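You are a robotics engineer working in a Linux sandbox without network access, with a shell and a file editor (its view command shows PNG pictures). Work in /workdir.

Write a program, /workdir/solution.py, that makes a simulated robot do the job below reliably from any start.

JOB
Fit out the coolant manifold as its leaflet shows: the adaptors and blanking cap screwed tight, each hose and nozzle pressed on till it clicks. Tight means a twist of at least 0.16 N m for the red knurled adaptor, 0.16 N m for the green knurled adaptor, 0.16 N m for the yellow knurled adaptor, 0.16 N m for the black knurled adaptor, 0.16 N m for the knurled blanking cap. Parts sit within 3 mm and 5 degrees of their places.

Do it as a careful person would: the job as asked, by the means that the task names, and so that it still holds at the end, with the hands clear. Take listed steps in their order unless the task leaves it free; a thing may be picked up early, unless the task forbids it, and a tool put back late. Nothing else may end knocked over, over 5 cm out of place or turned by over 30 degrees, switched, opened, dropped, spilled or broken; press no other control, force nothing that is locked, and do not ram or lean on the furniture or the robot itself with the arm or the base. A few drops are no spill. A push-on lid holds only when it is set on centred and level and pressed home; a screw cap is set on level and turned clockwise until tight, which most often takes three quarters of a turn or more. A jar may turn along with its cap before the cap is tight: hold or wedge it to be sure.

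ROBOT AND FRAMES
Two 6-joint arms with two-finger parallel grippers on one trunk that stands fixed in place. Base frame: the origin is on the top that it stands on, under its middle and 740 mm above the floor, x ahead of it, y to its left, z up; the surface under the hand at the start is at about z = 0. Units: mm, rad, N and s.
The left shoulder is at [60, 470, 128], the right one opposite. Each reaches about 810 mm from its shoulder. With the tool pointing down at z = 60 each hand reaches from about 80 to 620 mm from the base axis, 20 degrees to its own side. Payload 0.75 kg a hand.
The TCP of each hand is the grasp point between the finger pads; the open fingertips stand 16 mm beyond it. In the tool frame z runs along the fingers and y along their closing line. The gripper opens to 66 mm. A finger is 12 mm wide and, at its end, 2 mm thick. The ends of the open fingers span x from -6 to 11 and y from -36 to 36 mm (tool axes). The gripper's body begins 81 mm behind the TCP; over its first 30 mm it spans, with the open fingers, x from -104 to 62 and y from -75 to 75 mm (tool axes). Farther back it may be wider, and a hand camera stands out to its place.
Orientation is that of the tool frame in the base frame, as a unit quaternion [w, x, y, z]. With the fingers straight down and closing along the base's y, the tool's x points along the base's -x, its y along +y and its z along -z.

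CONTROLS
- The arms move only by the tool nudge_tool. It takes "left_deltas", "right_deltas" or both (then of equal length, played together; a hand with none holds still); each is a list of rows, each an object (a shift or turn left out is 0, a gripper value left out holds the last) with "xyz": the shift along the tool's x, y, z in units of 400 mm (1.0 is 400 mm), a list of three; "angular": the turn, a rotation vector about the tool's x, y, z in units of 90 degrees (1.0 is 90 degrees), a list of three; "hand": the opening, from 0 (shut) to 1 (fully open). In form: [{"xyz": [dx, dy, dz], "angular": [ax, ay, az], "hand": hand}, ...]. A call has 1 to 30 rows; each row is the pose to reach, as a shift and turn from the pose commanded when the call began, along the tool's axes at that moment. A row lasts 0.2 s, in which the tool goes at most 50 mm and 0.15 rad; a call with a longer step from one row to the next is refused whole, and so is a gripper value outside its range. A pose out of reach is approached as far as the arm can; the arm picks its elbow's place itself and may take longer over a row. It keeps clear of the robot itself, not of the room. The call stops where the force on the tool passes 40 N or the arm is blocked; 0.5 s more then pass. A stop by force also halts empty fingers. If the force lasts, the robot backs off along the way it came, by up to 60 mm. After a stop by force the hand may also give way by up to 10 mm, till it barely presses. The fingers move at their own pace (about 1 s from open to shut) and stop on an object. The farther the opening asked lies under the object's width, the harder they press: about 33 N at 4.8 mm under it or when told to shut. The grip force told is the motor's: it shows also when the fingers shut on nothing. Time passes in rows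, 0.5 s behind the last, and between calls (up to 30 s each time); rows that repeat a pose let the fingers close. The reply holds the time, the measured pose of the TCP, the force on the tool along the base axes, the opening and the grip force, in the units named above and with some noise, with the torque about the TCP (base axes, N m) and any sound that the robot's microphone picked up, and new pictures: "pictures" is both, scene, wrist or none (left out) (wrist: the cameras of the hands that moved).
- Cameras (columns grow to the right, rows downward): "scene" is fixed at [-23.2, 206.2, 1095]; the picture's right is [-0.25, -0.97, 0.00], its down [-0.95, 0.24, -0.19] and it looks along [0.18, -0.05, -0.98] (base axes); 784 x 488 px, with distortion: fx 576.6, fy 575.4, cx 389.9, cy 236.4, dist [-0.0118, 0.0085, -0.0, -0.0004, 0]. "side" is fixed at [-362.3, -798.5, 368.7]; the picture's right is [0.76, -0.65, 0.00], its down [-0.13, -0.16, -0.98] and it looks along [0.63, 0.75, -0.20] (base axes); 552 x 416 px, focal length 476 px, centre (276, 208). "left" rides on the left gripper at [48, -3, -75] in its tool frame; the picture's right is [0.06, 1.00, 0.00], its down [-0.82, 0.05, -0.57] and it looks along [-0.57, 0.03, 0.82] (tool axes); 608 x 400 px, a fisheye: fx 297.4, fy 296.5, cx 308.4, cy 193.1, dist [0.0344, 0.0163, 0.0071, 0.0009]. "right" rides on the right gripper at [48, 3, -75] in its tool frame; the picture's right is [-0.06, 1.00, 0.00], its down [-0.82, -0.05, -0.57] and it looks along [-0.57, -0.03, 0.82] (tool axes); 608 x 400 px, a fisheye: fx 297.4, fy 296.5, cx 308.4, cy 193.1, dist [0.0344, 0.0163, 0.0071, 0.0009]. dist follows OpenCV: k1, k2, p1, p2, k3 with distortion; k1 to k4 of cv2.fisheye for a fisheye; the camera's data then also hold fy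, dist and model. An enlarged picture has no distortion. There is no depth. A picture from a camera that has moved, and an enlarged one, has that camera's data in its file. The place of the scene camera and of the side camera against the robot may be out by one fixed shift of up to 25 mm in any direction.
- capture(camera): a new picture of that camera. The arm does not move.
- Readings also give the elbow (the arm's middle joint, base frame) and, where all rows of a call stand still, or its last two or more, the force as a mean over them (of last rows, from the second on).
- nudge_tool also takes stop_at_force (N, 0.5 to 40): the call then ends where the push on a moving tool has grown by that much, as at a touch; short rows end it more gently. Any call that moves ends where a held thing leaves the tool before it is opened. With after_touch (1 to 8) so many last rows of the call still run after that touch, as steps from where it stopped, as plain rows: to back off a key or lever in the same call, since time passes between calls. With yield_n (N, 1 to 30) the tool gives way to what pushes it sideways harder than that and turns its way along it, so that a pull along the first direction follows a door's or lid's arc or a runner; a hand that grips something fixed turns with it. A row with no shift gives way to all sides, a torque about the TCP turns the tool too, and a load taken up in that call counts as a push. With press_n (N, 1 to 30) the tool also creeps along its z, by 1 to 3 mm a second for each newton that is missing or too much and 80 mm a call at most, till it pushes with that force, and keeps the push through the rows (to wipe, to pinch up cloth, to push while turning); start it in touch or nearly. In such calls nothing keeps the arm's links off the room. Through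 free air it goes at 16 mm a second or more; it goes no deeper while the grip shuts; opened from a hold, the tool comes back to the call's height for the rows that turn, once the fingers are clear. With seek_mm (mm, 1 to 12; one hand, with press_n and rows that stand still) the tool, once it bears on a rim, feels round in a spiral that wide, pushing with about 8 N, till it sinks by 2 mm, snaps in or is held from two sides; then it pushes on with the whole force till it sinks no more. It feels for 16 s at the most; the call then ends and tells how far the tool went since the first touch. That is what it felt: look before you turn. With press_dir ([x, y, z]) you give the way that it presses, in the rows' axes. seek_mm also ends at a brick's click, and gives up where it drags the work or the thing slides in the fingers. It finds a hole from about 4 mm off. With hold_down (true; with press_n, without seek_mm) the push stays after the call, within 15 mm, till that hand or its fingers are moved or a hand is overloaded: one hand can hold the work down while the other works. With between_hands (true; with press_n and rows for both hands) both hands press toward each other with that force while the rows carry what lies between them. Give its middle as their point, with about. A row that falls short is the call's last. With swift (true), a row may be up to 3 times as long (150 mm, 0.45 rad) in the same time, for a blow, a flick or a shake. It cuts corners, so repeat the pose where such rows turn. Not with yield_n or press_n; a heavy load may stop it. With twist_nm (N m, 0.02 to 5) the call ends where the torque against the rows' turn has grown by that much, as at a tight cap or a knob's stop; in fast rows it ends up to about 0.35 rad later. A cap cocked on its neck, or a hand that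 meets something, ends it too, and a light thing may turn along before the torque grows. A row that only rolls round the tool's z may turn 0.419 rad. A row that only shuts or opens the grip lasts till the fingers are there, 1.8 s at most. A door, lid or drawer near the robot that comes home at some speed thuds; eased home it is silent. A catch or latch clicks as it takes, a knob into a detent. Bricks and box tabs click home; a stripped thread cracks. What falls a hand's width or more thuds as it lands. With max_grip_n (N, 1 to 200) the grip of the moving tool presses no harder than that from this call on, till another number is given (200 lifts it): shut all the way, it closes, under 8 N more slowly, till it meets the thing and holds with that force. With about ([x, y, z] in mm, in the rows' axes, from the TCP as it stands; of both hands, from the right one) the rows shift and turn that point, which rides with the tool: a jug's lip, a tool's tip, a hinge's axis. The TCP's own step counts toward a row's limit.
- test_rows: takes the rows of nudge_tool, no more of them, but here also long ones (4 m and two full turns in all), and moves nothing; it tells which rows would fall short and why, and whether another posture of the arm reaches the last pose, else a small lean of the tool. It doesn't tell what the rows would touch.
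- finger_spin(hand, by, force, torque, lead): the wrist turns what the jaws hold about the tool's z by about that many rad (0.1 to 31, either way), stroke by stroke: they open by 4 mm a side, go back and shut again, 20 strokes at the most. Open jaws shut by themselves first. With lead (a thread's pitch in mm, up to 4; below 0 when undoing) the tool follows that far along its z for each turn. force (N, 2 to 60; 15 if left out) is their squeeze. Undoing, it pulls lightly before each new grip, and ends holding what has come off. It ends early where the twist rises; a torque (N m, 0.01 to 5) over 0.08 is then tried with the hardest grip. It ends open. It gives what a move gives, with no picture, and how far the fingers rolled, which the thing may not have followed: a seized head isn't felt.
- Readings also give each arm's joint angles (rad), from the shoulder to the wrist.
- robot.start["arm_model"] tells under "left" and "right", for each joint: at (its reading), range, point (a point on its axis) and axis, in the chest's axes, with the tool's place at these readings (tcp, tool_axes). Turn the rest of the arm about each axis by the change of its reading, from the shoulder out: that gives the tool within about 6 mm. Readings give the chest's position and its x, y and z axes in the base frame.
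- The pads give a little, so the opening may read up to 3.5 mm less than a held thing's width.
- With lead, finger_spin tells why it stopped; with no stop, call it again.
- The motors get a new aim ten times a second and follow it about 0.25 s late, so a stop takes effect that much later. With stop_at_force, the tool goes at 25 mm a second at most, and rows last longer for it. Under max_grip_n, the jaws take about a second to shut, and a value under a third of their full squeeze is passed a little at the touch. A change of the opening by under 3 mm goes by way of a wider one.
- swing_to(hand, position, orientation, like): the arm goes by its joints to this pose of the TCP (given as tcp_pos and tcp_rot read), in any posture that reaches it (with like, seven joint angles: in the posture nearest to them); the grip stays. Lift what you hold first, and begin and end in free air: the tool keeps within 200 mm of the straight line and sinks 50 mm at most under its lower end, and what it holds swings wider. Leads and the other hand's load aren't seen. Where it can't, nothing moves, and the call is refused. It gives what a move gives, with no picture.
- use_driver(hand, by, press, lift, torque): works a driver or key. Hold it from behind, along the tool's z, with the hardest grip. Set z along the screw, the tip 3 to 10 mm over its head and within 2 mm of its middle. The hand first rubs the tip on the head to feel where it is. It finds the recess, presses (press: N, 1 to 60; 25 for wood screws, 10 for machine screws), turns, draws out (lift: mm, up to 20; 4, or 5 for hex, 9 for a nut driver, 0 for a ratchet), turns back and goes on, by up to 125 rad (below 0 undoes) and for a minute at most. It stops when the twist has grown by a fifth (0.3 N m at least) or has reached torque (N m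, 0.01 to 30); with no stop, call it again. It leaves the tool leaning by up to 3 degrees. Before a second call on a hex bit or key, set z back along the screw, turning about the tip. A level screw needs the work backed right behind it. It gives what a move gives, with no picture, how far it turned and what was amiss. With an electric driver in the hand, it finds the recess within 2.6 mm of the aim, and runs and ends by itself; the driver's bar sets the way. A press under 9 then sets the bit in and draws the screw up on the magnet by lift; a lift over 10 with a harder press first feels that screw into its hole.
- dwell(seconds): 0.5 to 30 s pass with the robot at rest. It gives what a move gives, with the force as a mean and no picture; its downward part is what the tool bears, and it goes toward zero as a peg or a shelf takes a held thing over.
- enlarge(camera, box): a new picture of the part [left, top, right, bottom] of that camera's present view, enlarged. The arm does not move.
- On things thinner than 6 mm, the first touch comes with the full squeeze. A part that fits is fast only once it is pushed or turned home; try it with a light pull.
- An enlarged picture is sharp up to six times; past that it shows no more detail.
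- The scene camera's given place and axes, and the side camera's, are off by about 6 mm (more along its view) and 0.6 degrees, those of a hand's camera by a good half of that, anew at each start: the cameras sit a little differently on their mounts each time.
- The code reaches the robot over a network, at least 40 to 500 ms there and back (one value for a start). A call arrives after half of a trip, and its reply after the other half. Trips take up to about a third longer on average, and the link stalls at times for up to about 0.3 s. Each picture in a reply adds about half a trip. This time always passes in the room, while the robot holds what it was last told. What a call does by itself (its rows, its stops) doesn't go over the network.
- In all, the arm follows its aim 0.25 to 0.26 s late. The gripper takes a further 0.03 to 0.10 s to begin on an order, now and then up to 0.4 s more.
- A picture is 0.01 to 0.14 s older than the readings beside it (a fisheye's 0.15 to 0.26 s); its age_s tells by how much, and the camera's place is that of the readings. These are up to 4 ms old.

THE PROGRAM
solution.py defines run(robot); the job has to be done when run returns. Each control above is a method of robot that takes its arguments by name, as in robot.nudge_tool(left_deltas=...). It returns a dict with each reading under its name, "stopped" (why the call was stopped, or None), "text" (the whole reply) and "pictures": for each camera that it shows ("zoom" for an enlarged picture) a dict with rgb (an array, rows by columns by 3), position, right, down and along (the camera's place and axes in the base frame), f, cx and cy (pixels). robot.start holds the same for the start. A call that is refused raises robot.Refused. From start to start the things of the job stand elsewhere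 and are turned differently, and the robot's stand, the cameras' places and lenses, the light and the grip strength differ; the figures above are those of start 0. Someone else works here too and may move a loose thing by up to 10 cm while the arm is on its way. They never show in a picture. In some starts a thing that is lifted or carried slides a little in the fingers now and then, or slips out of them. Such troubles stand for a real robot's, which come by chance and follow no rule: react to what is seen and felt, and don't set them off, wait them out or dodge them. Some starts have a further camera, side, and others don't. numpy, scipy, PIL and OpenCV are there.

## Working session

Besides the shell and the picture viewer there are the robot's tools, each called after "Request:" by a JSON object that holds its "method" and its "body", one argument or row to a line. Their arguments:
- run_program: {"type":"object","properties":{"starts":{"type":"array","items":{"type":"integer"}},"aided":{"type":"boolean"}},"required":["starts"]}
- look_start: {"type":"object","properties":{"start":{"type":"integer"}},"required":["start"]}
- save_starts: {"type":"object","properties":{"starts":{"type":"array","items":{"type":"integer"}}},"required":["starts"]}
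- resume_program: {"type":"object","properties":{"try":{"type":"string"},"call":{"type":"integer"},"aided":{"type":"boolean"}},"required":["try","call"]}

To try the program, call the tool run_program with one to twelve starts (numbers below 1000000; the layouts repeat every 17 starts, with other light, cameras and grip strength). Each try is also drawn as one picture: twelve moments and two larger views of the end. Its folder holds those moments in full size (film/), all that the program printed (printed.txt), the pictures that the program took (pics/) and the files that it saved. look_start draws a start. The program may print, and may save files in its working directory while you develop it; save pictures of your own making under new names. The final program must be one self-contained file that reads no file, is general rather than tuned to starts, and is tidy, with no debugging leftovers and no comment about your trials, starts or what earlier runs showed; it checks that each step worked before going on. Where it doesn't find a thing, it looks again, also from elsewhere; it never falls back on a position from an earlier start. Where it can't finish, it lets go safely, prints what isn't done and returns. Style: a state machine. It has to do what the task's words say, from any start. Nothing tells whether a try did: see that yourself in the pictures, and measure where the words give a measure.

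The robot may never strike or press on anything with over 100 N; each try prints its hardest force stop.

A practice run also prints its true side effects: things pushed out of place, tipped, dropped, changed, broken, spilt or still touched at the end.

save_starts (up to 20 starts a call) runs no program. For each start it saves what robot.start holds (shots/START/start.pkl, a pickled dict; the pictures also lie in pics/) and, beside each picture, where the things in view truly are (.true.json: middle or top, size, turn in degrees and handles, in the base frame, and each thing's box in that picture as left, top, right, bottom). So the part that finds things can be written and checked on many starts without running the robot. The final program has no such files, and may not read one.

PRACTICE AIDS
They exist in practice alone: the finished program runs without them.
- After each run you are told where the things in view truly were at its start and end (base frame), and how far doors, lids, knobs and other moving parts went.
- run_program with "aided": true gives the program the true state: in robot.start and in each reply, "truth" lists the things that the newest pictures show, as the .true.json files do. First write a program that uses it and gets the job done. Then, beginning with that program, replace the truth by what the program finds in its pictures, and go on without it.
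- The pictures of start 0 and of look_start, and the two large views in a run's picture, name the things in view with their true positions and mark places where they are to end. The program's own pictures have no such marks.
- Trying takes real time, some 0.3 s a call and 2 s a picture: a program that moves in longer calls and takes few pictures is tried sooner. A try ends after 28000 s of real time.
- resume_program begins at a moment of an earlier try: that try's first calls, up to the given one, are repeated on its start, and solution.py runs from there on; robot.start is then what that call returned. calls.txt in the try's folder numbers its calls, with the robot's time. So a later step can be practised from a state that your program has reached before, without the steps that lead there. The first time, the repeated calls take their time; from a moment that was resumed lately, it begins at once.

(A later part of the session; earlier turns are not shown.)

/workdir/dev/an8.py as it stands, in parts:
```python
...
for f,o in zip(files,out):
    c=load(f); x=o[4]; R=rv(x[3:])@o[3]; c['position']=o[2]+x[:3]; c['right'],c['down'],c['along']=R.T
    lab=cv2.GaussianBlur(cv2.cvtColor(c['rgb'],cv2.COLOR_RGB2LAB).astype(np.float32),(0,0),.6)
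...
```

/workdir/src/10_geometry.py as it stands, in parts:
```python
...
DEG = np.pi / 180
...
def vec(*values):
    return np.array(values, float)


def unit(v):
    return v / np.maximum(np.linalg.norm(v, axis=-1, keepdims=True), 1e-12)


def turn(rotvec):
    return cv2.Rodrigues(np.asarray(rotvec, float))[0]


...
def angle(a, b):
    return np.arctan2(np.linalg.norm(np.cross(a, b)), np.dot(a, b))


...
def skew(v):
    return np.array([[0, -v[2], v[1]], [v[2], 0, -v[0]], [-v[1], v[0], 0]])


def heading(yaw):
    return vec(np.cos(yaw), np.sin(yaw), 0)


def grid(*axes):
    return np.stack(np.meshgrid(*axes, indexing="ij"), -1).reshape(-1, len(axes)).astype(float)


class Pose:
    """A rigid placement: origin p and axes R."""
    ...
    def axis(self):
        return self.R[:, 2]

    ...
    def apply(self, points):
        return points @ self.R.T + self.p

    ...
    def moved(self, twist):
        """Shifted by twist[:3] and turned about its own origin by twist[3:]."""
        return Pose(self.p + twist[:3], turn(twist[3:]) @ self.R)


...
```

View /workdir/v/a.png

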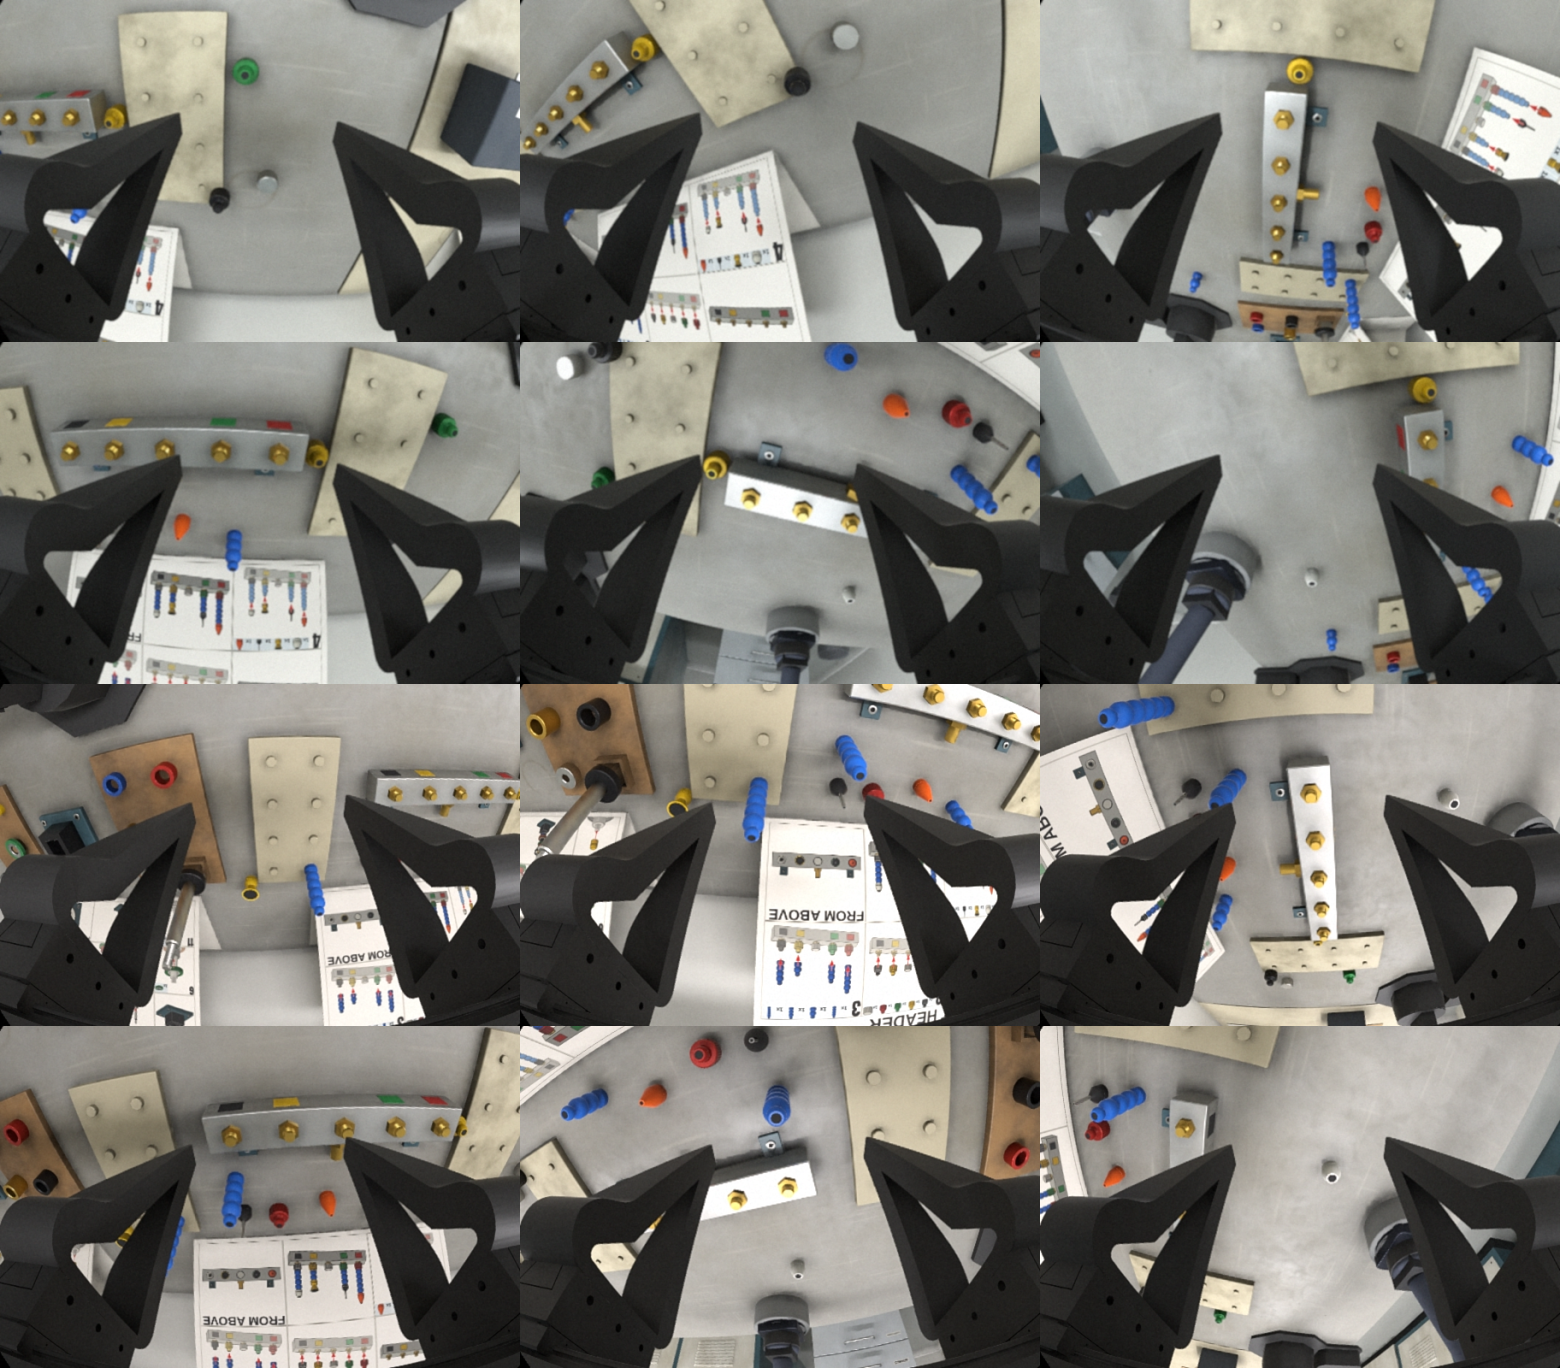

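```bash
cd /workdir; cat > src/20_shapes.py <<'E'
# ---------------------------------------------------------------- shapes

class Colour:
    """A surface colour: its Lab contrast against the bench, and whether that can change sign."""

    def __init__(self, contrast, either_way=False, hue_width=25):
        self.contrast, self.hue_width = vec(*contrast), hue_width * DEG
        self.probe = np.append(self.contrast / (0.5 * self.contrast @ self.contrast), either_way)

    def likeness(self, lab):
        """How far (0 to 1) white-balanced Lab pixels look like this colour."""
        light, chroma = lab[..., 0], np.hypot(lab[..., 1], lab[..., 2])
        if self.contrast[0] < 0:
            return ramp(light, 34, 24) * ramp(chroma, 11, 6)
        if self.contrast[0] > 0:
            return ramp(light, 58, 70) * ramp(chroma, 9, 5)
        hue = np.arctan2(lab[..., 2], lab[..., 1]) - np.arctan2(self.contrast[2], self.contrast[1])
        full = np.linalg.norm(self.contrast)
        return (ramp(abs(wrap(hue)), self.hue_width, 0.6 * self.hue_width)
                * ramp(chroma, 0.35 * full, 0.7 * full))


RED = Colour((0, 40, 26), hue_width=15)
GREEN = Colour((0, -32, 20))
YELLOW = Colour((0, 1, 52), hue_width=15)
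ORANGE = Colour((0, 42, 50), hue_width=13)
BLUE = Colour((0, 10, -46))
BRASS = Colour((0, 4, 36))
BEIGE = Colour((0, -4, 14))
BROWN = Colour((0, 11, 24), hue_width=18)
BLACK = Colour((-28, 0, 0))
WHITE = Colour((18, 0, 0), either_way=True)
SILVER = Colour((10, 0, 0), either_way=True)
PAPER = Colour((25, 0, 0))


def line_edges(lines, eye, spacing):
    """Points, normals and colour probes along straight edges (start, end, outward, probe)."""
    rows = [np.zeros((0, 10))]
    for start, end, outward, probe in lines:
        count = int(np.linalg.norm(end - start) / spacing) + 1
        points = start + np.outer((np.arange(count) + 0.5) / count, end - start)
        normals = unit(np.cross(points - eye, end - start))
        normals *= np.sign(normals @ outward)[:, None]
        rows.append(np.hstack([points, normals, np.tile(probe, (count, 1))]))
    return np.vstack(rows)


class Lathe:
    """A solid of revolution about z, given by its (z, radius) profile from the foot up."""
    spacing = 1.5

    def __init__(self, profile, colour, bore=0.0):
        self.z, self.r = np.array(profile, float).T
        self.colour, self.bore, self.outlines = colour, bore, {}
        self.height, self.radius = self.z[-1], self.r.max()
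        self.middle = Z * self.height / 2
        self.size = np.hypot(self.height / 2, self.radius)
        levels = np.linspace(4, self.height - 4, int(self.height / 6) + 1)
        self.spheres = np.outer(levels, Z), self.radius_at(levels)
        around = np.array([heading(a) for a in np.arange(10) * np.pi / 5])
        self.skin = np.vstack([around * self.radius_at(z) + Z * z for z in
                               np.linspace(0, self.height, int(self.height / 9) + 2)])

    def radius_at(self, z):
        return np.interp(z, self.z, self.r)

    def distance(self, points):
        z = points[..., 2]
        side = np.hypot(points[..., 0], points[..., 1]) - self.radius_at(z)
        end = np.maximum(-z, z - self.height)
        return np.hypot(np.maximum(side, 0), np.maximum(end, 0)) + np.minimum(np.maximum(side, end), 0)

    def depth(self, axis):
        """How far the solid reaches below its foot's centre when its axis points along axis."""
        return np.max(self.r * np.hypot(axis[0], axis[1]) - self.z * axis[2])

    def edges(self, eye):
        sight = eye - self.middle
        key = round(angle(sight, Z) / (3 * DEG) - 0.5), round(4 * np.log(np.linalg.norm(sight)))
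        if key not in self.outlines:
            slant = (key[0] + 0.5) * 3 * DEG
            self.outlines[key] = self.outline(
                self.middle + np.exp(key[1] / 4) * vec(np.sin(slant), 0, np.cos(slant)))
        spin = Pose(np.zeros(3), turn(Z * np.arctan2(eye[1], eye[0])))
        return transform_edges(self.outlines[key], spin)

    def outline(self, eye):
        """The silhouette and the mouth of the bore, from an eye in the x-z plane."""
        z, r = np.r_[0, self.z, self.height], np.r_[0, self.r, 0]
        length = np.hypot(np.diff(z), np.diff(r))
        out, up = np.diff(z) / length, -np.diff(r) / length
        rows = []
        for i in range(1, len(length)):
            facing = out[i] * r[i] - up[i] * (eye[2] - z[i])
            if abs(facing) < abs(out[i] * eye[0]):
                count = int(length[i] / self.spacing) + 1
                rows += [(z[i] + t * (z[i + 1] - z[i]), r[i] + t * (r[i + 1] - r[i]),
                          side * np.arccos(facing / (out[i] * eye[0])), out[i], up[i])
                         for t in (np.arange(count) + 0.5) / count for side in (-1, 1)]
            if out[i - 1] * up[i] > up[i - 1] * out[i]:
                for a in circle(r[i], self.spacing):
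                    below, above = (out[k] * (eye[0] * np.cos(a) - r[i]) + up[k] * (eye[2] - z[i])
                                    for k in (i - 1, i))
                    if below * above < 0:
                        w = below / (below - above)
                        rows.append((z[i], r[i], a, out[i - 1] + w * (out[i] - out[i - 1]),
                                     up[i - 1] + w * (up[i] - up[i - 1])))
        z, r, a, out, up = np.array(rows).T
        points = np.stack([r * np.cos(a), r * np.sin(a), z], 1)
        normals = unit(np.stack([out * np.cos(a), out * np.sin(a), up], 1))
        rays = (points + 0.35 * normals)[:, None] + unit(points - eye)[:, None] * np.arange(-60, 60, 0.7)[:, None]
        edges = np.hstack([points, normals, np.tile(self.colour.probe, (len(points), 1))])
        edges = edges[(self.distance(rays) > 0).all(1)]
        if self.bore and eye[2] - self.height > eye[0]:
            radial = np.array([heading(a) for a in circle(self.bore, self.spacing)])
            points = radial * self.bore + Z * self.height
            normals = unit(np.cross(points - eye, np.cross(radial, Z)))
            normals *= -np.sign((normals * radial).sum(1))[:, None]
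            edges = np.vstack([edges, np.hstack([points, normals, np.tile(self.colour.probe, (len(points), 1))])])
        return edges


class Block:
    """A box standing on its origin; the edges of its top face are what a picture is matched to."""
    spacing = 6.0

    def __init__(self, half_x, half_y, height, colour=None):
        self.half, self.colour, self.height = vec(half_x, half_y, height / 2), colour, height
        self.middle, self.size = Z * height / 2, np.linalg.norm(self.half)

    def distance(self, points):
        gap = abs(points - self.middle) - self.half
        return np.linalg.norm(np.maximum(gap, 0), axis=-1) + np.minimum(gap.max(-1), 0)

    def hides(self, eye, points):
        with np.errstate(divide="ignore", invalid="ignore"):
            cuts = [(self.middle + side * self.half - eye) / (points - eye) for side in (-1, 1)]
        enter, leave = np.minimum(*cuts).max(-1), np.maximum(*cuts).min(-1)
        return (enter < leave) & (enter > 0) & (enter < 1 - 2 / np.linalg.norm(points - eye, axis=-1))

    def edges(self, eye):
        if self.colour is None:
            return np.zeros((0, 10))
        return line_edges([(self.middle + self.half * (out - along + Z), self.middle + self.half * (out + along + Z),
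                            out + 0.5 * Z, self.colour.probe)
                           for out, along in ((X, Y), (-X, Y), (Y, X), (-Y, X))], eye, self.spacing)


class Label:
    """A colour patch on the face of the manifold that looks towards -x."""
    spacing, middle, size = 2.0, np.zeros(3), 16.0

    def __init__(self, colour):
        self.colour = colour

    def edges(self, eye):
        half = vec(0, 12, 11)
        lines = [(half * (out - along), half * (out + along), out, self.colour.probe)
                 for out, along in ((Z, Y), (-Z, Y), (Y, Z), (-Y, Z))]
        return line_edges(lines if unit(eye)[0] < -0.25 else [], eye, self.spacing)


class OpenFingers:
    """The edges of the fully open fingers that the hand's camera sees against the bench."""
    spacing, middle, size = 2.0, np.zeros(3), 40.0

    @classmethod
    def edges(cls, eye):
        near_tip, far_tip, far_root = vec(7.57, 32.85, 16.17), vec(-1.4, 32.65, 15.58), vec(-22.6, 38.3, -46.1)
        back_tip, back_root = vec(8.6, 33.6, 15.7), vec(14.2, 45.1, -11.6)
        lines = [(near_tip, far_tip, -Y), (far_tip, far_root, -Y), (back_tip, back_root, Y)]
        return line_edges([(a * flip, b * flip, out * flip, BLACK.probe) for a, b, out in lines
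                           for flip in (vec(1, 1, 1), vec(1, -1, 1))], eye, cls.spacing)


def transform_edges(edges, pose):
    return np.hstack([pose.apply(edges[:, :3]), edges[:, 3:6] @ pose.R.T, edges[:, 6:]])


def ball(centre, start, end):
    return [(z, np.sqrt(7.33 ** 2 - (z - centre) ** 2)) for z in np.linspace(start, end, 6)]


def adaptor(colour):
    return Lathe([(0, 13), (16.5, 13), (18, 11.5), (18.01, 8.3), (20.5, 5)] + ball(25.9, 21, 31), colour,
                 bore=0 if colour is BLACK else 4)


def hose(links):
    profile = []
    for z in np.arange(links) * HOSE_LINK:
        profile += [(z + (z > 0), 10.75), (z + 8.4, 10.75), (z + 11.3, 9.5), (z + HOSE_LINK, 4.6)]
    return Lathe(profile + ball(z + 20.6, z + 18.3, z + 25.5), BLUE, bore=4)


def nozzle(colour, spout, bore):
    return Lathe([(0, 10.75), (14, 10.75)] + spout, colour, bore)


HOSE_LINK = 17.55
SHAPES = {
    "red adaptor": adaptor(RED),
    "green adaptor": adaptor(GREEN),
    "yellow adaptor": adaptor(YELLOW),
    "black adaptor": adaptor(BLACK),
    "blanking cap": Lathe([(0, 13), (17, 13), (18, 12)], SILVER),
    "longest hose": hose(5),
    "long hose": hose(4),
    "medium hose": hose(3),
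    "short hose": hose(2),
    "cone nozzle": nozzle(ORANGE, [(36, 3.2)], 0),
    "needle nozzle": nozzle(BLACK, [(24, 2.4), (50, 1.7)], 0),
    "flare nozzle": nozzle(YELLOW, [(19.5, 6.9), (36, 14)], 12),
    "stub nozzle": nozzle(WHITE, [(24, 6.9)], 5.2),
}

# The leaflet: for each port, from the manifold's +y end, its label and its parts from the bottom up.
LEAFLET = [
    (RED, ["red adaptor", "longest hose", "cone nozzle"]),
    (GREEN, ["green adaptor", "medium hose", "needle nozzle"]),
    (None, ["blanking cap"]),
    (YELLOW, ["yellow adaptor", "short hose", "flare nozzle"]),
    (BLACK, ["black adaptor", "long hose", "stub nozzle"]),
]
PORT_PITCH = 54.0
MANIFOLD = Block(20, 135, 35, SILVER)
PORT = Lathe([(0, 9.4), (7.5, 9.4), (7.51, 5.5), (17.5, 5.5)], BRASS)
BOARD = Block(120, 57.5, 12, BEIGE)
WHEEL_BOARD = Block(125, 80, 12, BROWN)
E
python3 - <<'E'
import re
s=open('/workdir/src/10_geometry.py').read()
s=s.replace('''def grid(*axes):''','''def wrap(a):
    return (a + np.pi) % (2 * np.pi) - np.pi


def ramp(value, zero, one):
    return np.clip((value - zero) / (one - zero), 0, 1)


def circle(radius, spacing):
    count = int(2 * np.pi * radius / spacing) + 4
    return np.arange(count) * 2 * np.pi / count


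def grid(*axes):''')
open('/workdir/src/10_geometry.py','w').write(s)
E
cat > src/30_model.py <<'E'
# ---------------------------------------------------------------- the model of the bench

class Estimate:
    """The unknown corrections to all frames, with their covariance."""

    def __init__(self):
        self.x, self.cov = np.zeros(0), np.zeros((0, 0))

    def reserve(self, sigma):
        block = slice(len(self.x), len(self.x) + len(sigma))
        self.x, self.cov = np.pad(self.x, (0, len(sigma))), np.pad(self.cov, (0, len(sigma)))
        self.loosen(block, sigma)
        return block

    def loosen(self, block, sigma):
        self.cov[block, block] += np.diag(np.square(sigma))

    def fade(self, block, keep, sigma):
        """Keep only a share of what is known about a block; the rest returns to 0 +- sigma."""
        self.x[block] *= keep
        self.cov[block] *= keep
        self.cov[:, block] *= keep
        self.loosen(block, np.sqrt(1 - keep ** 2) * sigma)


def spread(shift, degrees):
    """Standard deviations of a pose: mm along, and degrees about, each axis."""
    return np.r_[np.broadcast_to(shift, 3), np.broadcast_to(degrees, 3) * DEG]


def twist_map(point):
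    """Takes a twist about the base origin to the motion of a point and its rotation."""
    return np.block([[np.eye(3), -skew(point)], [np.zeros((3, 3)), np.eye(3)]])


class Frame:
    """A pose on top of a parent frame, corrected by six unknowns in the parent's axes."""

    def __init__(self, estimate, base, sigma, parent=None):
        self.estimate, self.base, self.parent = estimate, base, parent
        self.block = estimate.reserve(sigma)

    def place(self, base, sigma, parent=None):
        self.base, self.parent = base, parent
        self.estimate.fade(self.block, 0, sigma)

    @property
    def local(self):
        return self.base.moved(self.estimate.x[self.block])

    @property
    def pose(self):
        return self.parent.pose @ self.local if self.parent else self.local

    def jacobian(self):
        """The frame's twist about the base origin for a change in each unknown."""
        if self.parent:
            jacobian, axes = self.parent.jacobian(), self.parent.pose.R
        else:
            jacobian, axes = np.zeros((6, len(self.estimate.x))), np.eye(3)
        jacobian[:, self.block] = twist_map(-self.pose.p) @ np.kron(np.eye(2), axes)
        return jacobian


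class Thing(Frame):
    """A frame with a shape."""

    def __init__(self, estimate, shape, base, sigma, parent=None):
        super().__init__(estimate, base, sigma, parent)
        self.shape = shape

    @property
    def middle(self):
        return self.pose.apply(self.shape.middle)


class Part(Thing):
    """One of the thirteen parts; its status is 'lost', 'loose', 'held' or 'fitted'."""

    def __init__(self, estimate, name, level):
        super().__init__(estimate, SHAPES[name], Pose(np.zeros(3)), np.zeros(6))
        self.name, self.level, self.status = name, level, "lost"
        self.carrier, self.tries = None, 0


# ---------------------------------------------------------------- pictures

def balanced_lab(rgb):
    """Lab pixels, scaled so that the bench is a middle grey."""
    image = cv2.GaussianBlur(rgb.astype(np.float32) / 255, (0, 0), 0.7)
    some, grey = image[::4, ::4].reshape(-1, 3), np.full(3, 0.5, np.float32)
    for limit in (0.2, 0.08):
        level = some / grey
        plain = (np.ptp(level, axis=1) < limit * level[:, 1]) & (abs(level[:, 1] - 1) < 0.45)
        if plain.sum() > 100:
            grey = np.median(some[plain], axis=0)
    return cv2.cvtColor(np.clip(image * (0.5 / grey), 0, 1), cv2.COLOR_RGB2LAB)


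def camera_pose(shot):
    u, _, v = np.linalg.svd(np.stack([shot["right"], shot["down"], shot["along"]], 1))
    return Pose(shot["position"], u @ v)


class Lens:
    """The projection of a pinhole, distorted or fisheye camera."""

    def __init__(self, shot):
        self.focal, self.centre = vec(shot["f"], shot.get("fy", shot["f"])), vec(shot["cx"], shot["cy"])
        k = shot.get("dist", np.zeros(5))
        if shot.get("model") == "fisheye":
            self.angles = t = np.linspace(0, 1.6, 800)
            self.radii = t * np.polyval([k[3], k[2], k[1], k[0], 1], t * t)
        else:
            self.angles = np.linspace(0, 1.1, 4000)
            t = np.tan(self.angles)
            self.radii = t * np.polyval([k[4], k[1], k[0], 1], t * t)

    def project(self, points):
        off = np.maximum(np.hypot(points[..., 0], points[..., 1]), 1e-9)
        radius = np.interp(np.arctan2(off, points[..., 2]), self.angles, self.radii, right=99)
        return self.centre + self.focal * points[..., :2] * (radius / off)[..., None]

    def rays(self, pixels):
        flat = (pixels - self.centre) / self.focal
        slant = np.interp(np.linalg.norm(flat, axis=-1), self.radii, self.angles)[..., None]
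        return np.concatenate([unit(flat) * np.sin(slant), np.cos(slant)], -1)


def sample(image, pixels):
    flat = np.ascontiguousarray(pixels, np.float32).reshape(len(pixels), -1, 2)
    values = cv2.remap(image, flat, None, cv2.INTER_LINEAR, borderMode=cv2.BORDER_REPLICATE)
    return values.reshape(pixels.shape[:-1] + image.shape[2:])


def top_view(shots):
    """Scene pictures redrawn as one picture from the same place, looking straight down."""
    eye, scale = vec(*shots[0]["position"]), 1.4
    view = {"position": eye, "right": -Y, "down": -X, "along": -Z, "f": scale * eye[2],
            "cx": scale * (490 - eye[1]), "cy": scale * (680 - eye[0])}
    rows, columns = np.mgrid[:int(700 * scale), :int(1040 * scale)]
    bench = np.stack([680 - rows / scale, 490 - columns / scale, 0 * rows], -1)
    total, weights = 0, 0
    for shot in shots:
        pixels = Lens(shot).project(camera_pose(shot).local(bench))
        margin = np.minimum(pixels, np.array(shot["rgb"].shape[1::-1]) - 1 - pixels).min(-1)
        weight = (ramp(margin, 0, 20) * shot["f"] ** 4)[..., None].astype(np.float32)
        total, weights = total + weight * sample(shot["rgb"], pixels), weights + weight
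    return dict(view, rgb=total / np.maximum(weights, 1e-6), blank=weights[..., 0] == 0)


class Picture:
    """A picture with the camera's estimated pose and what stood in its way."""

    def __init__(self, shot, camera, arm=None):
        self.lab, self.lens, self.camera, self.arm = balanced_lab(shot["rgb"]), Lens(shot), camera, arm
        shown = np.pad(~shot.get("blank", np.zeros(self.lab.shape[:2], bool))[1:-1, 1:-1], 1)
        self.shown = cv2.erode(shown.astype(np.uint8), np.ones((9, 9)))
        self.pose, self.robot_spheres = camera.pose, []
        if arm:
            self.reading, self.opening = arm.joints.reading, arm.opening
        self.spheres, self.blocks = [], []

    def project(self, points):
        return self.lens.project(self.pose.local(points))

    def put_in_view(self, things):
        self.spheres = self.robot_spheres + [
            (thing, thing.pose.apply(thing.shape.spheres[0]), thing.shape.spheres[1])
            for thing in things if isinstance(thing.shape, Lathe)]
        self.blocks = [(thing, thing.pose) for thing in things if isinstance(thing.shape, Block)]

    def sees(self, points, owner=None):
        """Which points are in the picture with nothing but their owner before them."""
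        free = sample(self.shown, self.project(points)[:, None])[:, 0] > 0
        if not free.any() or (owner and owner.shape is OpenFingers):
            return free
        eye = self.pose.p
        reach = np.linalg.norm(points - eye, axis=1)
        rays = (points - eye) / reach[:, None]
        others = [s for s in self.spheres if s[0] is not owner]
        if others:
            centres, radii = np.vstack([s[1] for s in others]) - eye, np.concatenate([s[2] for s in others])
            along = rays @ centres.T
            hit = ((centres ** 2).sum(1) - along ** 2 < (radii + 1) ** 2) & (along > 0)
            free &= ~(hit & (along < reach[:, None] + 0.3 * radii)).any(1)
        for thing, pose in self.blocks:
            if thing is not owner:
                free &= ~thing.shape.hides(pose.local(eye), pose.local(points))
        if self.arm:
            mount, steps = self.camera.local, np.arange(20, 115, 4.0)
            path = mount.p + (rays @ self.pose.R @ mount.R.T)[:, None] * steps[:, None]
            free &= ~(inside_fingers(path, self.opening) & (steps < reach[:, None])).any(1)
        return free


class Sighting:
    """The outline of one shape as one picture should show it."""

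    def __init__(self, picture, shape, pose, owner=None):
        self.picture, self.shape, self.middle = picture, shape, pose.apply(shape.middle)
        edges = transform_edges(shape.edges(pose.local(picture.pose.p)), pose)
        self.whole = len(edges)
        edges = edges[picture.sees(edges[:, :3], owner)] if len(edges) else edges
        self.points, self.normals, self.probes = edges[:, :3], edges[:, 3:6], edges[:, 6:]
        self.pixels = picture.project(self.points)
        step = 10 * (picture.project(self.points + 0.1 * self.normals) - self.pixels)
        self.across = unit(step)
        self.scale = np.median(np.linalg.norm(step, axis=1)) if len(edges) else 0.0

    def __bool__(self):
        return bool(len(self.points) >= 6 and self.scale > 0.45)

    def contrast(self, pixels, half_width, some=slice(None)):
        """The colour step across the outline, were its points at these pixels; about 1 at a true edge."""
        across, probes = half_width * self.across[some, None], self.probes[some, None]
        step = sample(self.picture.lab, pixels - across) - sample(self.picture.lab, pixels + across)
        value = (step * probes[..., :3]).sum(-1)
        return np.where(probes[..., 3] > 0, abs(value), value)

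    def scores(self, shifts, half_width):
        """How well the outline fits when shifted by each of these pixel offsets."""
        some = slice(None, None, len(self.points) // 40 + 1)
        return np.clip(self.contrast(self.pixels[some, None] + shifts, half_width, some), -0.3, 1).mean(0)

    def find_edges(self, reach):
        """For each point, the pixel offset to the best edge near it, and how far to trust that."""
        offsets = np.linspace(-2.5, 2.5, 41) * reach
        value = self.contrast(self.pixels[:, None] + self.across[:, None] * offsets[:, None], 1.0)
        peak = np.pad((value[:, 1:-1] >= value[:, 2:]) & (value[:, 1:-1] > value[:, :-2]), ((0, 0), (1, 1)))
        value = np.minimum(value, 1.5) * peak
        best = (value * np.exp(-0.2 * (offsets / reach) ** 2)).argmax(1)
        strength = ramp(value[np.arange(len(best)), best], 0.15, 0.5)
        return offsets[best], strength / (1 + (offsets[best] / reach) ** 4)

    def equations(self, offsets, trust, noise):
        """Normal equations for the shape's twist against the camera, with blur and model error taken out."""
        lever = np.cross(self.points - self.middle, self.normals)
        rows = np.hstack([self.normals, lever, self.normals, lever, np.ones((len(lever), 1))])
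        weight = trust * min(1, self.shape.spacing * self.scale / 3) * (self.scale / noise) ** 2
        h, b = rows.T * weight @ rows, rows.T * weight @ (offsets / self.scale)
        slack = 0.1 + 0.25 * noise / self.scale
        h[6:, 6:] += np.diag(np.r_[[slack] * 3, [slack / self.shape.size] * 3, 2 * slack] ** -2)
        share = np.linalg.solve(h[6:, 6:], h[6:, :6]).T
        about = twist_map(self.middle)
        return about.T @ (h[:6, :6] - share @ h[6:, :6]) @ about, about.T @ (b[:6] - share @ b[6:])

    def support(self):
        """The share of the visible outline that the picture confirms."""
        return self.find_edges(1.2)[1].mean()


def absorb(estimate, picture, things):
    """Correct the estimate so that the things' outlines fit the picture."""
    prior, prior_cov = estimate.x.copy(), estimate.cov.copy()

    def sightings():
        picture.pose, own = picture.camera.pose, picture.camera.jacobian()
        picture.put_in_view(things)
        found = [(thing, Sighting(picture, thing.shape, thing.pose, thing)) for thing in things]
        return [(thing, seen, thing.jacobian() - own) for thing, seen in found if seen]

    def solve(measured):
        h, b = np.zeros_like(prior_cov), np.zeros_like(prior)
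        for motion, (h_twist, b_twist) in measured:
            h += motion.T @ h_twist @ motion
            b += motion.T @ b_twist
        gain = np.linalg.inv(np.eye(len(b)) + prior_cov @ h)
        estimate.x += gain @ (prior_cov @ b - (estimate.x - prior))
        estimate.cov = gain @ prior_cov
        estimate.cov = (estimate.cov + estimate.cov.T) / 2

    for _ in range(3):
        small = [entry for entry in sightings() if entry[1].shape.size < 60]
        doubts = [pixel_doubt(seen, motion @ estimate.cov @ motion.T) for _, seen, motion in small]
        if max(doubts, default=0) < 2:
            break
        solve([(motion, seen.equations(seen.across @ shift, np.ones(len(seen.points)), 5.0))
               for (_, seen, motion), shift in zip(small, search(picture, small, doubts)) if shift is not None])
    for reach in (3, 2, 1.5, 1, 1):
        solve([(motion, seen.equations(*seen.find_edges(reach), 0.6 * reach)) for _, seen, motion in sightings()])
    picture.pose = picture.camera.pose
    picture.put_in_view(things)


def pixel_doubt(seen, cov):
    sight = unit(seen.middle - seen.picture.pose.p)
    sideways = (np.eye(3) - np.outer(sight, sight)) @ twist_map(seen.middle)[:3]
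    return seen.scale * np.sqrt(max(np.linalg.eigvalsh(sideways @ cov @ sideways.T)[-1], 0))


def search(picture, entries, doubts):
    """Where each outline is in the picture, as a pixel shift; things on the bench shift together."""
    on_bench = [not (picture.arm and thing.parent is picture.arm.tool) for thing, _, _ in entries]
    bench_doubts = [doubt for doubt, flag in zip(doubts, on_bench) if flag]
    common = np.zeros(2)
    if bench_doubts and min(bench_doubts) > 5:
        steps = np.arange(-27, 28) * 3.0
        shifts, votes = grid(steps, steps), 0
        for (_, seen, _), flag in zip(entries, on_bench):
            if flag:
                scores = seen.scores(shifts, 2.5).reshape(len(steps), -1).astype(np.float32)
                best_near = cv2.GaussianBlur(cv2.dilate(scores, np.ones((7, 7))), (0, 0), 1.5)
                votes = votes + np.sqrt(len(seen.points)) * best_near.ravel() ** 2
        common = shifts[np.argmax(votes * np.exp(-0.02 * (shifts ** 2).sum(1) / np.median(bench_doubts) ** 2))]
        doubts = [min(doubt, 6) if flag else doubt for doubt, flag in zip(doubts, on_bench)]
    found = []
    for (_, seen, _), doubt, flag in zip(entries, doubts, on_bench):
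        steps = np.linspace(-1, 1, 25) * min(3 * doubt + 3, 42)
        shifts = grid(steps, steps)
        scores = seen.scores(shifts + flag * common, max(1.5, steps[1] - steps[0]))
        best = np.argmax(scores * np.exp(-0.3 * (shifts ** 2).sum(1) / steps[0] ** 2))
        found.append(shifts[best] + flag * common if scores[best] > 0.5 else None)
    return found
E
```

```text
(no output)
```

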